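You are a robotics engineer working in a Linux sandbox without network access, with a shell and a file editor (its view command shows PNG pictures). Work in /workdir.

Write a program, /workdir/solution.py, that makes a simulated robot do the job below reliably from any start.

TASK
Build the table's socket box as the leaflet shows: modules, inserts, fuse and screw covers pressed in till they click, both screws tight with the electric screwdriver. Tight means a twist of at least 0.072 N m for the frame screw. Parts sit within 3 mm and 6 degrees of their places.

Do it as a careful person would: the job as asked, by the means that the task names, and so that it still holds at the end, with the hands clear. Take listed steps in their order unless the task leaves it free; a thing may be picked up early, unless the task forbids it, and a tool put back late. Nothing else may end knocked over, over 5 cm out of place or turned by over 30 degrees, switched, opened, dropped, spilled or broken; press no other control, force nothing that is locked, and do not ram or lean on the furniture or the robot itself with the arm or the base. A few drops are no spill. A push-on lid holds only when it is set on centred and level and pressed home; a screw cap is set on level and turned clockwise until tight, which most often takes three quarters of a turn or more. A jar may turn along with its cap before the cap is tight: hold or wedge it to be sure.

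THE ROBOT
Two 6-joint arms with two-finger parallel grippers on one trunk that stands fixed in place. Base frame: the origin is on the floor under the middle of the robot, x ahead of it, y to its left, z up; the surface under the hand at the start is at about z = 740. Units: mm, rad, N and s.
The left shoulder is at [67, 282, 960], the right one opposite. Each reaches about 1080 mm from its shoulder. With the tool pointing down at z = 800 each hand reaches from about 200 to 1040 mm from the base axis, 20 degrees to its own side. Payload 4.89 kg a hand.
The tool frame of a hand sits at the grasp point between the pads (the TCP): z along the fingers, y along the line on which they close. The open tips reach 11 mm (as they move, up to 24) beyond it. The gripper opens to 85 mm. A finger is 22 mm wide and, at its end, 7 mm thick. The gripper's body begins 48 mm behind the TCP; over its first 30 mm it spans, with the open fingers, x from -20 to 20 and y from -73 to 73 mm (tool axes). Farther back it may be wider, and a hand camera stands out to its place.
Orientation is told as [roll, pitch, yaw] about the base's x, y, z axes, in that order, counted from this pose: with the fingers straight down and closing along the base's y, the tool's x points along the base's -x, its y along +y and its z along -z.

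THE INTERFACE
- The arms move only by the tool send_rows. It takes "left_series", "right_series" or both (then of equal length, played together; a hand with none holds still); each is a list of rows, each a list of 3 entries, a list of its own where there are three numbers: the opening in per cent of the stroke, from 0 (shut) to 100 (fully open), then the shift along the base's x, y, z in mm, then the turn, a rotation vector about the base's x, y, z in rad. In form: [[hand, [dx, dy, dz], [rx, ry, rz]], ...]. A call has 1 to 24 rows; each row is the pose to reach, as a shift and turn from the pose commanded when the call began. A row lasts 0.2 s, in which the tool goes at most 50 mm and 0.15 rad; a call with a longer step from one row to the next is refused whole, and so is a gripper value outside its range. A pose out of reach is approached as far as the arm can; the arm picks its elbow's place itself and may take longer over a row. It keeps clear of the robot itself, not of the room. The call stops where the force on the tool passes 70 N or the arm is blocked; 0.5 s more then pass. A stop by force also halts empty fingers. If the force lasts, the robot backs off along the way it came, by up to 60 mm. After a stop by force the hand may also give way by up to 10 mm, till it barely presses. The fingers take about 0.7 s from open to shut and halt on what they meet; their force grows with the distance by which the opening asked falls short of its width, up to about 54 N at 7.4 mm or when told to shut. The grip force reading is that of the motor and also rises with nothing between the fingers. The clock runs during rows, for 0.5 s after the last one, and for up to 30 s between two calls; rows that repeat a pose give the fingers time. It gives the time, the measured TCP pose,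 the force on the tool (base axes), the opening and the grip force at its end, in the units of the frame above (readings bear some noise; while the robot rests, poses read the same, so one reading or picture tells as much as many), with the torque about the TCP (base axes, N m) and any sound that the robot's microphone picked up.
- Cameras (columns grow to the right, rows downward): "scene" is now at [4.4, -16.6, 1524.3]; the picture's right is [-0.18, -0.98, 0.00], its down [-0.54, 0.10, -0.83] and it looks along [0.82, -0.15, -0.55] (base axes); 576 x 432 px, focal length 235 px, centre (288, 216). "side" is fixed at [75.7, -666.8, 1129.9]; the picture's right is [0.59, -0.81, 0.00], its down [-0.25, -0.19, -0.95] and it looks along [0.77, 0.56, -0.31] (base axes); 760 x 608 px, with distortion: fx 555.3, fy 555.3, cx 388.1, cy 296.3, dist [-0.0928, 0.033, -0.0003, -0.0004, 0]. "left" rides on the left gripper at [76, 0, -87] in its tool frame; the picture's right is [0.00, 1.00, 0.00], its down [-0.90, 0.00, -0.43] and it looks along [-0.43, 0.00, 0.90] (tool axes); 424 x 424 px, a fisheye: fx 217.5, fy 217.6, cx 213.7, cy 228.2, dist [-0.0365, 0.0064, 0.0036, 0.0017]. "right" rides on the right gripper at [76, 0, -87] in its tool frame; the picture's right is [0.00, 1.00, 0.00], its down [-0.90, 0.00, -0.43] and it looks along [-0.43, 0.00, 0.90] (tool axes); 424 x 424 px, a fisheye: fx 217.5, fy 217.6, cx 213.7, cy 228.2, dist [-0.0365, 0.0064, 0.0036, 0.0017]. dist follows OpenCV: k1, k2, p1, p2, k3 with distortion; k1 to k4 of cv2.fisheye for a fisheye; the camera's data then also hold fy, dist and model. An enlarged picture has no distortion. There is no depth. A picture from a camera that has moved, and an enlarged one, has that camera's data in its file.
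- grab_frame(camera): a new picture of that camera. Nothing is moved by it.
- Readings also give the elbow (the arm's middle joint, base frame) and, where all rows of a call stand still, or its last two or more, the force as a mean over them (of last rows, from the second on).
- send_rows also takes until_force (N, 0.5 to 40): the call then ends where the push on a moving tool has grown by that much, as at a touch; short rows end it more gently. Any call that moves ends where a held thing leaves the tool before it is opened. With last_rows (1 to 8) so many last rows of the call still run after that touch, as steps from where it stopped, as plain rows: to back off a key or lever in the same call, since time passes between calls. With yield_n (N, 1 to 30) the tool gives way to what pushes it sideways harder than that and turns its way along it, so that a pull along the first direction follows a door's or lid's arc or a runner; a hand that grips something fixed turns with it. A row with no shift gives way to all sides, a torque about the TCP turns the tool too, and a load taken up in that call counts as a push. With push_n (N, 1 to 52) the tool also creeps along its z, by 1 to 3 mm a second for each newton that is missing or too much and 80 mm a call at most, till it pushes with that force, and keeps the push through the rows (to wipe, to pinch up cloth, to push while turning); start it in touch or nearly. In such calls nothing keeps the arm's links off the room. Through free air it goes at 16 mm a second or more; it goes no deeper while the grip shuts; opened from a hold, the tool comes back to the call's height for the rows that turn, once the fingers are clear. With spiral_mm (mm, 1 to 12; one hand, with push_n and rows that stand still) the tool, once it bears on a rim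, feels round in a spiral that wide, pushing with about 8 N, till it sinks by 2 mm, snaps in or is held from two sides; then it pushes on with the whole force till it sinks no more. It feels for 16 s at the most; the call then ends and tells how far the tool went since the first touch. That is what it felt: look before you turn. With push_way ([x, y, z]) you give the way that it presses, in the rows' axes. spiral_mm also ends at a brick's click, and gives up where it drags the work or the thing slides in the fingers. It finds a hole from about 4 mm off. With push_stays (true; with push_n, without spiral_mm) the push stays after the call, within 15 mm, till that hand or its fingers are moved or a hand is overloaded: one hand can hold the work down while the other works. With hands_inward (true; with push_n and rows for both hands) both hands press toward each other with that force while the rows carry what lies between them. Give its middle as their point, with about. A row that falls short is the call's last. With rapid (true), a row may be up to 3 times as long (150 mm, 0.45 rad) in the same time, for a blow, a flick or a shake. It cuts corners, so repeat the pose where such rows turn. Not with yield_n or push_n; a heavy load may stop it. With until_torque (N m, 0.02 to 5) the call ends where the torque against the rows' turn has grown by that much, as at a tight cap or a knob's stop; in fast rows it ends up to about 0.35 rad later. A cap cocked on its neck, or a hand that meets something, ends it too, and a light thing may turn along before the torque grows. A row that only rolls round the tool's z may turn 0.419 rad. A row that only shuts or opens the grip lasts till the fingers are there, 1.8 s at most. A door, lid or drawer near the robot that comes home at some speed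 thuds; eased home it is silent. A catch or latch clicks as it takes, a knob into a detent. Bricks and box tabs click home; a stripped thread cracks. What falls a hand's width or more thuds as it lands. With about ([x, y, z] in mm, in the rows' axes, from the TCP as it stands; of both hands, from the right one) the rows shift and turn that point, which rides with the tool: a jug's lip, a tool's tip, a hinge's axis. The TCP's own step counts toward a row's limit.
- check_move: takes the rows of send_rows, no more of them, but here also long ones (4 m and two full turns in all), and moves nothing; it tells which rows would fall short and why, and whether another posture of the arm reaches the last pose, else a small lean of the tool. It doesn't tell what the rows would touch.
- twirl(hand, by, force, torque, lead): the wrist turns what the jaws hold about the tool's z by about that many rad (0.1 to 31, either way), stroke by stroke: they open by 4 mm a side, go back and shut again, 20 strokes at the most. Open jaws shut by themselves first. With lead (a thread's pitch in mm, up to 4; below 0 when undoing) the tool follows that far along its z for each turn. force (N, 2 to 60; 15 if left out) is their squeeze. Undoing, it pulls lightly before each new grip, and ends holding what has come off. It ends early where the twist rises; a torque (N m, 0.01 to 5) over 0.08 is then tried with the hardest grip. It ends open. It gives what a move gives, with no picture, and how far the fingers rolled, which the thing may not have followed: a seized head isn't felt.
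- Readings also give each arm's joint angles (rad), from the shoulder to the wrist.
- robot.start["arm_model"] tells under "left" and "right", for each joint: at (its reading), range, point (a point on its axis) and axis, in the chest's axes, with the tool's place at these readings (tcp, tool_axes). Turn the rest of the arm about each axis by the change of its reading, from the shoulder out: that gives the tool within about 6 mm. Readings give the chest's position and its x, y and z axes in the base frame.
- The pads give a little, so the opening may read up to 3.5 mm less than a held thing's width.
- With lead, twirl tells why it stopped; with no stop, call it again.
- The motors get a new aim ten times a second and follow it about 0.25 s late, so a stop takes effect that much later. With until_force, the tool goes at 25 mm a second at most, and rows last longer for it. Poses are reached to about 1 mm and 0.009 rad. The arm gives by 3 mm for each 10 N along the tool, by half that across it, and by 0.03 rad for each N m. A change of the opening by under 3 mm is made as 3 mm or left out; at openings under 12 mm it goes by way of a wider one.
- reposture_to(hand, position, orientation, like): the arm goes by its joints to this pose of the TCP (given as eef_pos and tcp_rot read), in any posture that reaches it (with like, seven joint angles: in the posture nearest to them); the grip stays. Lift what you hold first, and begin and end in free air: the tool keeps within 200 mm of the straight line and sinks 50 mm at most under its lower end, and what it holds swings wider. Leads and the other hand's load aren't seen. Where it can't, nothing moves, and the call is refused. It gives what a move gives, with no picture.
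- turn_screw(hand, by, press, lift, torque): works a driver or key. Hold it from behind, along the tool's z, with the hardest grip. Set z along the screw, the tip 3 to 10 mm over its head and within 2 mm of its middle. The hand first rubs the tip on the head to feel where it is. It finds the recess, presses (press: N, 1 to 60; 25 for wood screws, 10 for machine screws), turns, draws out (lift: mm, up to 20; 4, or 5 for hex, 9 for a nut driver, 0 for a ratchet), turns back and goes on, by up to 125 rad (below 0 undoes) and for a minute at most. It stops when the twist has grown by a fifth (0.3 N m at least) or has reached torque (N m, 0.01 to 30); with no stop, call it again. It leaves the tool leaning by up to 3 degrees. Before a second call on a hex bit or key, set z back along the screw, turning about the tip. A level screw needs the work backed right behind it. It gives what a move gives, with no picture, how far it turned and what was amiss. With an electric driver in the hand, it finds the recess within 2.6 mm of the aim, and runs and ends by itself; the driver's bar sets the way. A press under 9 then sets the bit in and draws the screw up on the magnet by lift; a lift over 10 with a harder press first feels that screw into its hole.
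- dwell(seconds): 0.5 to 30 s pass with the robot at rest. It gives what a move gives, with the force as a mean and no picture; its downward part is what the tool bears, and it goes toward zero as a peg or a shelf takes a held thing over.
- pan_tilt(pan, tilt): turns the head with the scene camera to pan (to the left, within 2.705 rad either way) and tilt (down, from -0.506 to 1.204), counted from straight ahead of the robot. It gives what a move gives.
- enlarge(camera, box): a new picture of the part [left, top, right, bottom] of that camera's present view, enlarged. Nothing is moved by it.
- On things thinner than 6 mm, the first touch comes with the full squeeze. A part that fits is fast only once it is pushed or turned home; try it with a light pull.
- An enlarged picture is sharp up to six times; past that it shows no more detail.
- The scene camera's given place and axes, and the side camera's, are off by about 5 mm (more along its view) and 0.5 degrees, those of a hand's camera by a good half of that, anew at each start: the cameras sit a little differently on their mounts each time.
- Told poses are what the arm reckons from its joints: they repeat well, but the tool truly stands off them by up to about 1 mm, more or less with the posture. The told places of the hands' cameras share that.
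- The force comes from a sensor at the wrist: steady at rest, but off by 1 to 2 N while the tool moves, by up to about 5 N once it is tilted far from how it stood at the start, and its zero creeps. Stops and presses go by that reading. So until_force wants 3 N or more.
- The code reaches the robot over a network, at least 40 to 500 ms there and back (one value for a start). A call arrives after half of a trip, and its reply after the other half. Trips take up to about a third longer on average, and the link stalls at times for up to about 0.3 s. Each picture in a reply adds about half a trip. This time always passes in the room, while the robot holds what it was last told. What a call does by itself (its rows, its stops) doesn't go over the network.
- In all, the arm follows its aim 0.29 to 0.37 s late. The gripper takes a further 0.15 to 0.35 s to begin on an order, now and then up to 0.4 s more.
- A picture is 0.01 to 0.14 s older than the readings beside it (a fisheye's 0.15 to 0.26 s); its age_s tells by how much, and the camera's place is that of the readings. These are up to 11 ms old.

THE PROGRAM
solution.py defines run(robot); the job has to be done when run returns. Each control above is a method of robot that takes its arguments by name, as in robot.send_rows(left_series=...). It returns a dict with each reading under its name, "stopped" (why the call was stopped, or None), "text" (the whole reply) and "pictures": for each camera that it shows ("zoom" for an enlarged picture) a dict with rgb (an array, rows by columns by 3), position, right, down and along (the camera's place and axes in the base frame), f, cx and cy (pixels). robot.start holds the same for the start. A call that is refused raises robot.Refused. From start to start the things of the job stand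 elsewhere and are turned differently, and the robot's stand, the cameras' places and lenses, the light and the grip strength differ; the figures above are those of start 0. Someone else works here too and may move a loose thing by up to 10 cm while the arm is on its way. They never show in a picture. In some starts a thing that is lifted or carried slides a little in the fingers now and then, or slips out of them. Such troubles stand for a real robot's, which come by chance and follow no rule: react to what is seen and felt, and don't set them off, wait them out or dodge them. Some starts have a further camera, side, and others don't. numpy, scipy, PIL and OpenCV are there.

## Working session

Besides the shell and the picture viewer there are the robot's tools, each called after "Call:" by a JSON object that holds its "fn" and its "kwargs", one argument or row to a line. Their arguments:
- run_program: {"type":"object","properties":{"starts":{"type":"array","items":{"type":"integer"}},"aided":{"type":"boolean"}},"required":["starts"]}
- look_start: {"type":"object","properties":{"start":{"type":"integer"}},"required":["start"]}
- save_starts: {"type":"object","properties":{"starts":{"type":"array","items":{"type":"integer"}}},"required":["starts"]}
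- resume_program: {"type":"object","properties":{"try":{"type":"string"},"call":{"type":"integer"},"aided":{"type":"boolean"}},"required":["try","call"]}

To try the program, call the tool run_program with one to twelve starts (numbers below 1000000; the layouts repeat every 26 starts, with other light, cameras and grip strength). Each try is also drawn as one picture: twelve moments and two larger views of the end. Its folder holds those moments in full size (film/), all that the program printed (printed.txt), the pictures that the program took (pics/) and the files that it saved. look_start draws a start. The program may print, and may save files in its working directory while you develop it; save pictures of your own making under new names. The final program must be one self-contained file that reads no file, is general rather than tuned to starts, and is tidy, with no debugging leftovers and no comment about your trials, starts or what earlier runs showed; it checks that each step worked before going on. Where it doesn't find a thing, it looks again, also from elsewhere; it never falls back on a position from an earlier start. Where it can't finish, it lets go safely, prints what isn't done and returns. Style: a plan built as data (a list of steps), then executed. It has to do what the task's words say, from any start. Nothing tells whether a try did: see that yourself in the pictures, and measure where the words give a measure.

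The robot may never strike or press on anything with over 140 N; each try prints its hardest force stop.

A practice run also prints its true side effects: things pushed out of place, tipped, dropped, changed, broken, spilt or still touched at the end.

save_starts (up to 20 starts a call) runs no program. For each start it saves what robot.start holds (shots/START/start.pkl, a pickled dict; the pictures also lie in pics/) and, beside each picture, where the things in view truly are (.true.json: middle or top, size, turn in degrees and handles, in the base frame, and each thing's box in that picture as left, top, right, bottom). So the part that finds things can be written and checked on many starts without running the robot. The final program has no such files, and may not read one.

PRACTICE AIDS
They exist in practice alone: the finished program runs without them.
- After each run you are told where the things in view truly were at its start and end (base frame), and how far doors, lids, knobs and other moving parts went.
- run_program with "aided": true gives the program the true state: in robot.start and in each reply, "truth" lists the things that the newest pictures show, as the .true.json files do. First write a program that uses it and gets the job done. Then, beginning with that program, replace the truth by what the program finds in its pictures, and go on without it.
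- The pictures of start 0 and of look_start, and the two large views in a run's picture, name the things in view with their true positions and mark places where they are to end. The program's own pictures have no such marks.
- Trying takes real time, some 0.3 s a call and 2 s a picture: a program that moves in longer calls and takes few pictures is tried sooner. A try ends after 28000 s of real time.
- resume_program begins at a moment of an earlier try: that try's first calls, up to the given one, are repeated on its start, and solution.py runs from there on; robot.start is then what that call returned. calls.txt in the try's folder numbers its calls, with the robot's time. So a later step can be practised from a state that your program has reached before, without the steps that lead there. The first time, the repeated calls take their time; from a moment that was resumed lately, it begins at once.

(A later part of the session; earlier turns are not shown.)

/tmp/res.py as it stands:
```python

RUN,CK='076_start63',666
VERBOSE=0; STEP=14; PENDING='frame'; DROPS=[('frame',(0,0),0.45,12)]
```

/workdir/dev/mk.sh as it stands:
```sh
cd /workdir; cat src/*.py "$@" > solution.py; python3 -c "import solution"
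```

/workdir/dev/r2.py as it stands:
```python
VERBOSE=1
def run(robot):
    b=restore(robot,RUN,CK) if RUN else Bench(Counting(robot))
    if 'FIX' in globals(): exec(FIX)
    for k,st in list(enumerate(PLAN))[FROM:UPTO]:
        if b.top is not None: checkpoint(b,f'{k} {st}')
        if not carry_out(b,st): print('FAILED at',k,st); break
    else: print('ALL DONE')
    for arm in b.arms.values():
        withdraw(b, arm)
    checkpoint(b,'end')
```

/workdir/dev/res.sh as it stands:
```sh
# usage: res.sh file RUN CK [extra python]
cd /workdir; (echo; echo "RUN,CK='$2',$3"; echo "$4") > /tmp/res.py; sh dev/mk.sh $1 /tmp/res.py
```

```bash
cd /workdir; cat src/60_grasp.py; sed -n '1,/^class TopView/p' src/40_vision.py | head -150
```

```text
# ----------------------------------------------------------------------------
# Choosing grasps. A part that can't be taken straight to its place is set down
# on the way, turned over or within the other arm's reach, and is taken anew
# ----------------------------------------------------------------------------

SPARE = 8.0         # how much wider than a part the fingers open to take it or to let it go
FALL = 6.0          # how high over the table a part may be let go, where the fingers can't bring it lower
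REGRASP_COST, FITTING_CARE = 1.2, 2.0


@dataclass
class Grasps:
    """Many grasps of one part: the tool's poses in the part's frame, the widths, and how poor each is."""
    tools: np.ndarray
    widths: np.ndarray
    costs: np.ndarray

    def __getitem__(self, which):
        return Grasps(self.tools[which], self.widths[which], self.costs[which])


@lru_cache(None)
def grasp_balls(width):
    return np.vstack([hand_balls(width + SPARE), hand_balls(width)[:28]])


def clear_of(shape, rows):
    """Those grasps, each a row of tool pose, width and cost, in which the open hand stays clear of the shape."""
    grasps = Grasps(*map(np.array, zip(*rows)))
    room = [(shape.boxes.distance(apply(tool, balls[:, :3])) - balls[:, 3]).min()
            for tool, balls in zip(grasps.tools, (hand_balls(width + SPARE) for width in grasps.widths))]
    return grasps[np.array(room) > 1.5]


@lru_cache(None)
def grasps_of(kind):
    """All grasps of a part. A long one that is held near an end is best held with the camera over that end."""
    rows = []
    for hold in kind.holds:
        face = np.array(list(itertools.product(*(np.arange(a, b + 0.5) for a, b in zip(hold.low, hold.high)))))
        middle, square = face.mean(0), np.cross(hold.closing, X if hold.closing[1] else Y)
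        for sign, angle in itertools.product((1, -1), np.radians(np.arange(0, 360, 15))):
            axes = tool_axes(sign * hold.closing, turn(angle * hold.closing) @ square)
            across, _, along = ((face - middle) @ axes).T
            tips = along.min() + np.arange(3, 36, 0.5)
            for aside in (0, -3.5, 3.5, -7, 7):
                beyond = np.hypot(np.maximum(np.abs(across - aside) - 7, 0), np.maximum(along - tips[:, None] + 4, 0))
                shares = (beyond < 3.6).sum(1) / hold.area
                for share in (share for share in (0.65, 0.82, 1.0) if share <= shares.max()):
                    reach = tips[np.argmax(shares >= share)] - tip_length(hold.width)
                    rows.append((pose(middle + axes @ (aside, 0, reach), axes), hold.width,
                                 hold.cost + 2 * (1 - share) ** 2 + 0.01 * abs(aside) + (axes[0, 0] * middle[0] < -20)))
    return clear_of(kind.shape, rows)


def pinches_of(thing):
    """Rough grasps of a part as it lies: from any side, the fingers shut on whatever sticks out at its middle.

    A long part is pinched anywhere along one of its bars.
    """
    shape, rows = thing.kind.shape, []
    bars = [(point_of(box, x * X), Boxes(box, half)) for box, half in zip(shape.boxes.poses, shape.boxes.halves)
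            for x in range(-100, 101, 25) if half[0] > 100]
    ways = thing.place[:3, :3].T @ laid_along(thing, [UPRIGHT], [0])[0] @ leanings()
    for (centre, bulk), axes in itertools.product(bars or [(shape.middle, shape.boxes)], ways):
        across = (bulk.corners() - centre) @ axes[:, 1]
        width, middle = 2 * math.ceil(np.ptp(across) / 2), (across.min() + across.max()) / 2
        rows += [(pose(centre + axes @ (aside, middle, depth - tip_length(width)), axes), width,
                  0.02 * (width + abs(centre[0])) + 0.05 * abs(aside) + 1.5 / depth)
                 for aside in (0, -4, 4, -8, 8) for depth in (2, 5, 9) if width <= STROKE - SPARE]
    return clear_of(shape, rows)


def pose_costs(side, tools, balls, boxes, care=1.0):
    """How awkward each tool pose is: leaning, far off, near other things; infinite if it won't do."""
    costs, lean = np.full(tools.shape[:-2], np.inf), np.arccos(-tools[..., 2, 2].clip(-1, 1))
    fair = (lean < 1.1) & (np.abs(tools[..., 2, 1]) < 0.2)
    fair[fair] = Posture(side, shifted(tools[fair], 35 * Z)).ok
    room = clearance(side, tools[fair], balls, boxes.grown(1.0))
    posture = Posture(side, shifted(tools[fair], 35 * Z))
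    limits = np.maximum(posture.stretch - MAX_STRETCH + 10, 0) / 5 + np.maximum(np.abs(posture.roll) - MAX_ROLL + 0.15, 0) * 12
    glance = np.maximum(0.75 - tools[fair][:, 2, :3] @ (0.6, 0, -0.8), 0)
    costs[fair] = np.where(room > 0.4, care * (0.5 * lean[fair] ** 2 + 2 * glance ** 2) + 0.6 / (room.clip(0, 15) + 1)
                           + 0.3 * (np.maximum(posture.stretch - 770, 0) / 38) ** 2 + limits
                           + 0.02 * np.abs(posture.roll) + 2 * np.abs(tools[fair][:, 2, 1]), np.inf)
    return costs


def grasp_costs(side, places, grasps, boxes, care=1.0):
    """The cost of each grasp (last index) on a part at each of the places."""
    costs = np.empty(places.shape[:-2] + grasps.widths.shape)
    for width in np.unique(grasps.widths):
        which = grasps.widths == width
        tools = places[..., None, :, :] @ grasps.tools[which]
        costs[..., which] = pose_costs(side, tools, grasp_balls(width), boxes, care)
    return costs


@dataclass
class Move:
    """One arm takes a part from the source to the target, which is its goal or a stop on the way."""
    side: str
    grasp: Grasps
    source: np.ndarray
    target: np.ndarray
    arrives: bool
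    cost: float
    rough: bool = False     # whether the part may turn in the fingers as they shut


def laid_along(thing, rests, yaws):
    """The axes of the thing in these ways of lying, turned by these angles from its heading."""
    way = thing.place[:3, int(abs(thing.place[2, 0]) > 0.7)]
    return [turn((math.atan2(way[1], way[0]) + yaw) * Z) @ rest for rest in rests for yaw in yaws]


def free_places(top, kind, ways, boxes):
    """Where a thing can lie on the table with these axes, and how much room it has there."""
    cells = np.stack(np.meshgrid(*map(np.arange, top.CELLS), indexing="ij"), -1)
    ground = np.dstack([top.ORIGIN + top.CELL * cells, np.full(top.CELLS, TABLE + 5)])
    room = np.minimum(boxes.distance(ground), top.inland(ground))
    spots = ground[55:240:8, 160:600:8].reshape(-1, 3)
    places = np.array([pose(spots + (kind.height(axes) - 5) * Z, axes) for axes in ways])
    corners = kind.shape.boxes.corners().reshape(-1, 3)
    bulk = Boxes.between(corners.min(0), corners.max(0)).points(24)
    under = (apply(places, bulk)[..., :2] - top.ORIGIN) / top.CELL
    return places, look_up(room[None], 0, under[..., ::-1]).min(-1)


def better_rests(thing):
    """The ways in which the thing may be set down, so that it is no farther from upright than now."""
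    rests = thing.kind.rests[:3]
    return [rest for rest in rests if rest is rests[0] or rest[2, 2] > max(thing.place[2, 2] - 0.8, -0.5)]


def stretch_for(thing, places):
    """How far an arm has to stretch for the farthest part of the thing, at each of these places."""
    points = np.abs(apply(places, thing.kind.shape.boxes.points(40))[..., :2])
    return np.linalg.norm(points - np.abs(ARM_BASE[:2]), axis=-1).max(-1, initial=0)


def remoteness(thing, places):
    """The cost of leaving the thing at each of these places: the farther out, the fewer grasps get at it."""
    return np.maximum(stretch_for(thing, places) - 850, 0) / 60


def exposure(bench, places):
    """The cost of handling a part at each of these places: near the table's edge, it may fall off."""
    return 0.5 * (1 - bench.top.inland(places[..., :3, 3]) / BOUNCE).clip(0, 1)


def stops_on_the_way(bench, thing, *other_rests):
    """Poses in which the part may be set down: the roomiest in each square of the table."""
    ways = laid_along(thing, [*better_rests(thing), *other_rests], np.arange(12) * math.tau / 12)
    places, room = free_places(bench.top, thing.kind, ways, bench.boxes(thing))
    squares = (places[0, :, :2, 3] // (90, 110)) @ (100, 1)
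    stops = []
    for square, (turned, free) in itertools.product(set(squares), zip(places, room)):
        free = np.where(squares == square, free, 0)
        stops += [turned[free.argmax()]] if free.max() > 12 else []
    return np.reshape(stops, (-1, 4, 4))


def nearest_stop(bench, arm, rank=0):
    """Where the arm can set down what it holds with the least effort; with a rank, the place that comes after so many."""
    thing = arm.held
    stops = (stops_on_the_way(bench, thing)[:, None] @ thing.kind.alike()).reshape(-1, 4, 4)
    tools = stops @ inverse(thing.seat)
    costs = (pose_costs(arm.side, shifted(tools, 3 * Z), grasp_balls(round(arm.opening)), bench.boxes(thing))
             + np.linalg.norm(tools[:, :3, 3] - arm.tool[:3, 3], axis=1) / 1000 + remoteness(thing, stops)
             + exposure(bench, stops))
    for _ in range(rank if costs.size else 0):
        costs += 2 * (np.linalg.norm((stops - stops[costs.argmin()])[:, :2, 3], axis=1) < 90)
    if not np.isfinite(costs.min(initial=np.inf)):
        raise Trouble(f"there is no place to set the {thing.name} down")
    return stops[costs.argmin()]


def best_of_each(costs, grasps):
    """The best grasp from each of the best directions."""
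    order = [k for k in np.argsort(costs) if np.isfinite(costs[k])]
    _, first = np.unique(grasps.tools[order, :3, :3].round(2).reshape(-1, 9) + 0.0, axis=0, return_index=True)
    return np.array(order, int)[np.sort(first)[:14]]


def repeats(thing, tools):
    """The cost of going for the thing once more in a way that has been tried."""
    return sum(0.6 * (np.abs(tools - tool)[..., :3, :].max(-2) < (0.2, 0.2, 0.2, 40)).all(-1) for tool in thing.tried)


def plan_move(bench, thing, goal, fall=0.0, halt=False):
    """The first of the moves that bring the thing to its goal, or None.

    At a stop on the way, the thing may be let go `fall` mm over the table. With `halt`, it must make a stop.
    """
    kind, boxes, grasps = thing.kind, bench.boxes(thing), grasps_of(thing.kind)
    sources, goals = thing.place @ thing.alike(), goal @ thing.alike()
    taking = np.array([grasp_costs(side, sources, grasps, boxes) + grasps.costs for side in SIDES])
    taking += repeats(thing, sources[:, None] @ grasps.tools)
    giving = np.array([grasp_costs(side, goals, grasps, boxes, FITTING_CARE) + grasps.costs for side in SIDES])
    direct = giving.min(1)
    onward = direct.copy()      # for each arm and grasp, the cost from having the part in hand to the end
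    if halt or (taking.min(1) + direct).min() > REGRASP_COST + 0.5:
        stops, lifts = stops_on_the_way(bench, thing), sorted({0, fall})
        bare = np.array([[pose([700, -400, TABLE + kind.height(rest) + lift], turn(yaw * Z) @ rest) for yaw in (0, 1.6, 3.1, 4.7)]
                         for rest in better_rests(thing) for lift in lifts])
        stages = [taking.min((0, 1)), *(grasp_costs("right", bare, grasps, Boxes()).min(1) + grasps.costs), direct.min(0)]
        few = np.unique(np.concatenate([best_of_each(a + b, grasps) for a, b in itertools.combinations(stages, 2)]))
        costs = np.array([[grasp_costs(side, shifted(stops, lift * Z), grasps[few], boxes.grown(2)) + grasps.costs[few]
                           for side in SIDES] for lift in lifts])
        stops, resuming, halting = shifted(stops, fall * Z), costs[0], costs[-1]
        detour = sum(np.linalg.norm(stops[:, :3, 3] - end[:3, 3], axis=1) for end in (thing.place, goal)) / 3000
        detour += exposure(bench, stops)
        for _ in range(3 if halting.size else 0):
            from_stop = (resuming + onward[:, None, few]).min((0, 2)) + detour + REGRASP_COST
            by_stop = halting + from_stop[:, None]
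            onward[:, few] = np.minimum(direct[:, few], by_stop.min(1))
        if halt and halting.size:
            onward[:], onward[:, few] = np.inf, by_stop.min(1)
    total = taking.min(1) + onward
    if not np.isfinite(total.min()):
        return None
    arm, k = np.unravel_index(total.argmin(), total.shape)
    arrives = onward[arm, k] == direct[arm, k]
    target = goals[giving[arm, :, k].argmin()] if arrives else stops[by_stop[arm, :, few.searchsorted(k)].argmin()]
    return Move(list(SIDES)[arm], grasps[k], sources[taking[arm, :, k].argmin()], target, arrives, total.min())


def plan_tow(bench, thing):
    """A move that takes a small or a lodged thing out into the open in a rough pinch, or None."""
    if not thing.lodged and (thing.kind.shape.size > 100 or thing.base):
        return None
    pinches, boxes, moves = pinches_of(thing), bench.boxes(thing), []
    stops = shifted(stops_on_the_way(bench, thing, thing.place[:3, :3]), FALL * Z)
    leaving = (remoteness(thing, stops) + 2 - boxes.distance(stops[:, :3, 3]) / 35 - 0.4 * stops[:, 2, :3] @ thing.kind.rests[0][2]
               + np.linalg.norm(stops[:, :3, 3] - thing.place[:3, 3], axis=1) / 1000)
    for side in SIDES:
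        taking = grasp_costs(side, thing.place, pinches, boxes) + pinches.costs + repeats(thing, thing.place @ pinches.tools)
        few = best_of_each(taking, pinches)
        costs = taking[few] + grasp_costs(side, stops, pinches[few], boxes.grown(5)) + leaving[:, None]
        if np.isfinite(costs.min(initial=np.inf)):
            stop, k = np.unravel_index(costs.argmin(), costs.shape)
            moves.append(Move(side, pinches[few[k]], thing.place, stops[stop], False, costs.min(), rough=True))
    return min(moves, key=lambda move: move.cost, default=None)


# ----------------------------------------------------------------------------
# Vision: laying shapes over pictures
# ----------------------------------------------------------------------------

def sample(image, pixels):
    """The image's values at these pixels, which have the form (rows, columns, 2)."""
    return cv2.remap(image, np.float32(pixels), None, cv2.INTER_LINEAR, borderMode=cv2.BORDER_REPLICATE)


# Each colour's range of log brightness, and how far its tint (the logs of red and of blue over green) may lie from
# its track, which leads from glare to deep shade. All in a light that gives the table its usual green and the brightness 1.
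TABLE_GREEN = np.array([0.86, 1.0, 0.87])
COLOURS = {
    "table": (-0.9, 0.4, 0.07, [(-0.15, -0.14)]),
    "aluminium": (-0.8, 2.0, 0.08, [(-0.03, 0.0)]),
    "white": (-0.15, 2.0, 0.08, [(-0.01, -0.03)]),
    "grey": (-0.9, 0.15, 0.08, [(-0.03, 0.01)]),
    "black": (-4.0, 0.0, 0.13, [(0.0, 0.01)]),
    "hole": (-5.0, -0.45, 0.5, [(0.0, -0.1)]),
    "steel": (-3.0, 2.0, 0.14, [(-0.08, -0.07)]),
    "beige": (-0.6, 0.7, 0.1, [(0.08, -0.22)]),
    "wood": (-1.1, 0.5, 0.14, [(0.2, -0.42)]),
    "teal": (-1.5, 0.5, 0.15, [(-0.47, 0.0), (-1.7, 0.0)]),
    "green": (-1.9, 0.4, 0.15, [(-0.38, -0.3), (-0.9, -0.66), (-1.6, -1.0)]),
    "blue": (-1.8, 0.5, 0.17, [(-0.2, 0.33), (-0.5, 0.58), (-1.4, 0.85)]),
    "purple": (-1.9, 0.4, 0.17, [(0.11, 0.25), (0.35, 0.68), (0.8, 1.28)]),
    "yellow": (-1.4, 0.6, 0.17, [(0.07, -0.58), (0.17, -2.0)]),
    "orange": (-1.6, 0.6, 0.2, [(0.35, -0.42), (0.57, -0.6), (0.72, -1.5)]),
    "red": (-1.7, 0.6, 0.2, [(0.55, -0.04), (1.8, -0.18)]),
    "label": (-2.0, 1.0, 0.4, [(0.07, -0.77), (0.26, -2.8)]),
}


def off_track(tints, track):
    """How far each tint lies from the line through the track's points."""
    track = np.float32(track)
    least = np.linalg.norm(tints - track[0], axis=-1)
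    for start, way in zip(track, np.diff(track, axis=0)):
        share = np.clip((tints - start) @ way / (way @ way), 0, 1)
        least = np.minimum(least, np.linalg.norm(tints - start - share[..., None] * way, axis=-1))
    return least


def table_colour(rgb, expected):
    """The colour of the table in this picture: that of the pixels with about the expected tint."""
    pixels = cv2.blur(rgb, (3, 3))[::4, ::4].reshape(-1, 3) + 3.0
    tint = np.log(pixels / expected)
    alike = np.linalg.norm(tint - tint.mean(1, keepdims=True), axis=1) < 0.06
    return np.median(pixels[alike], 0) if alike.mean() > 0.1 else expected


def colour_map(picture, name):
    """How well each pixel has this colour, from 0 to 1."""
    if name.startswith("not "):
        return 1 - colour_map(picture, name[4:])
    cache = picture.cache
    if name == "edge" and name not in cache:
        smooth = cv2.GaussianBlur(np.float32(picture.rgb), (0, 0), 1.8)
        span = np.linalg.norm(cv2.morphologyEx(smooth, cv2.MORPH_GRADIENT, np.ones((9, 9))), axis=2)
        cache[name] = np.clip(span / (smooth.mean(2) + 40) / 0.15 - 0.45, 0, 1)
    if "tint" not in cache:
        even = (cv2.GaussianBlur(np.float32(picture.rgb), (0, 0), 0.8) + 3) * np.float32(
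            TABLE_GREEN / table_colour(picture.rgb, picture.table))
        cache["tint"], cache["light"] = np.log(even[..., ::2] / even[..., 1:2]), np.log(even.mean(2))
    if name not in cache:
        (darkest, lightest, tolerance, track), light = COLOURS[name], cache["light"]
        match = np.clip(2 - 1.5 * off_track(cache["tint"], track) / tolerance, 0, 1)
        match *= np.clip(0.5 + 5 * np.minimum(light - darkest, lightest - light), 0, 1)
        if name == "steel":             # it mirrors the table, and shows by its glints and shades
            patchy = np.abs(light - cv2.medianBlur(light, 5)) + np.abs(light - cv2.blur(light, (11, 11)))
            match *= np.clip(cv2.blur(patchy, (3, 3)) / 0.06 - 0.5, 0, 1)
        cache[name] = np.float16(match)
    return cache[name]


def hand_boxes(opening):
    """The gripper as boxes in the tool frame, for what it hides."""
    half, tip, boxes = opening / 2, tip_length(opening), Boxes.between((-38, -42, -130), (32, 42, -62))
    boxes += Boxes.between((-20, -30, -70), (20, 30, -48))
    for sign in (-1, 1):
        boxes += Boxes.between((-11, sign * (half + 0.3), tip - 38), (11, sign * (half + 7.5), tip - 1))
        boxes += Boxes.between((-8, sign * (half + 7), tip - 38), (8, sign * (half + 13.5), tip - 4))
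        boxes += Boxes.between((-19, sign * (half - 1), tip - 56), (19, sign * (half + 30), tip - 38))
        boxes += Boxes.between((-19, sign * (half * 0.4 + 2), -70), (19, sign * (half + 40), tip - 56))
    return boxes


class View:
    """A picture together with what stands in the way in it."""

    def __init__(self, picture, others=Boxes()):
        self.picture = picture
        self.blockers = (others + hand_boxes(picture.opening).moved(picture.tool)).grown(0.5)

    def _shown(self, shape, place, local, normals):
        """Which of these surface points of the placed shape are in sight."""
        points, eye = apply(place, local), self.picture.eye
        shown = self.picture.inside(self.picture.project(points))
        blockers = self.blockers.near(np.vstack([points[shown], eye]), 0)
        shown[shown] = ~(shape.boxes.grown(-0.2).hide((local + 0.4 * normals)[shown], point_of(inverse(place), eye))
                         | blockers.hide(points[shown], eye))
        return shown

    def outline(self, shape, place):
        """The shape's visible edges: their points, their normals in the picture, their weights."""
        centres, ways, first, second, radius, clear = np.split(shape.edges, (3, 6, 9, 12, 13), 1)
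        sight = unit(point_of(inverse(place), self.picture.eye) - centres)
        a, b = (first * sight).sum(1, keepdims=True), (second * sight).sum(1, keepdims=True)
        crease = (a > 0) & (b > 0)
        normals = unit(np.where(crease, first + second, first * abs(b) + second * abs(a)))
        weights = np.where(crease, clear * (np.minimum(a, b) > 0.12), 1.0 * ((a > 0) | (b > 0)))[:, 0]
        keep = (weights > 0.05) & (np.abs((ways * sight).sum(1)) < 0.95)
        local = centres + radius * normals
        keep[keep] = self._shown(shape, place, local[keep], (normals * (1 + radius))[keep])
        points = apply(place, local[keep])
        along = unit(self.picture.project(points + ways[keep] @ place[:3, :3].T) - self.picture.project(points))
        return points, along[:, ::-1] * (1, -1), weights[keep]

    def spots(self, shape, place):
        """The shape's visible spots of colour."""
        local, normals = shape.spots[:, :3], shape.spots[:, 3:]
        keep = (unit(point_of(inverse(place), self.picture.eye) - local) * normals).sum(1) > 0.3
        keep[keep] = self._shown(shape, place, local[keep], normals[keep])
        return apply(place, local[keep]), shape.colours[keep]

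    def tells(self, shape, place):
        """For each of the shape's visible tells, how well it has its colour."""
        eye = point_of(inverse(place), self.picture.eye)
        return [look_up(colour_map(self.picture, colour)[None], 0, self.picture.project(point_of(place, point)))
                for point, normal, colour in shape.tells
                if unit(eye - point) @ normal > 0.25 and self._shown(shape, place, point[None], normal[None])[0]]

    def edge_offsets(self, pixels, across, reach):
        """How far along `across` the nearest good edge lies from each pixel, and how clear it is."""
        if "smooth" not in self.picture.cache:
            self.picture.cache["smooth"] = cv2.GaussianBlur(np.float32(self.picture.rgb), (0, 0), 0.7)
        offsets = np.arange(-math.ceil(reach) - 2, math.ceil(reach) + 2.1, 0.5)
        lines = pixels[:, None] + offsets[:, None] * across[:, None]
        along = (across[:, ::-1] * (1, -1))[:, None]
        profile = sum(sample(self.picture.cache["smooth"], lines + k * along) for k in (-2, 0, 2)) / 3
        slope = np.linalg.norm(profile[:, 4:] - profile[:, :-4], axis=2)
        contrast = slope / (profile[:, 2:-2].mean(2) + 40)
        offsets = offsets[2:-2]
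        peak = np.zeros(slope.shape, bool)
        peak[:, 1:-1] = (slope[:, 1:-1] >= slope[:, :-2]) & (slope[:, 1:-1] > slope[:, 2:])
        clarity = peak * contrast ** 2 / (contrast ** 2 + 0.09 ** 2)
        best = (clarity * contrast ** 0.3 * np.exp(-(offsets / reach) ** 2))[:, 1:-1].argmax(1) + 1
        rows = np.arange(len(pixels))
```

```bash
cd /workdir; rm -rf dev/src_080; cp -r src dev/src_080; sh dev/res.sh dev/r2.py '' 0 "FROM,UPTO=0,22; OFFSETS=(0,0,60,-60); VERBOSE=0"; python3 -c "import ast;ast.parse(open('solution.py').read())"; df -h /workdir | tail -1; free -m | head -2
```

```text
/dev/vda        252G   19G   64G  23% /
               total        used        free      shared  buff/cache   available
Mem:            3984         445        3336          13         464        3539
```

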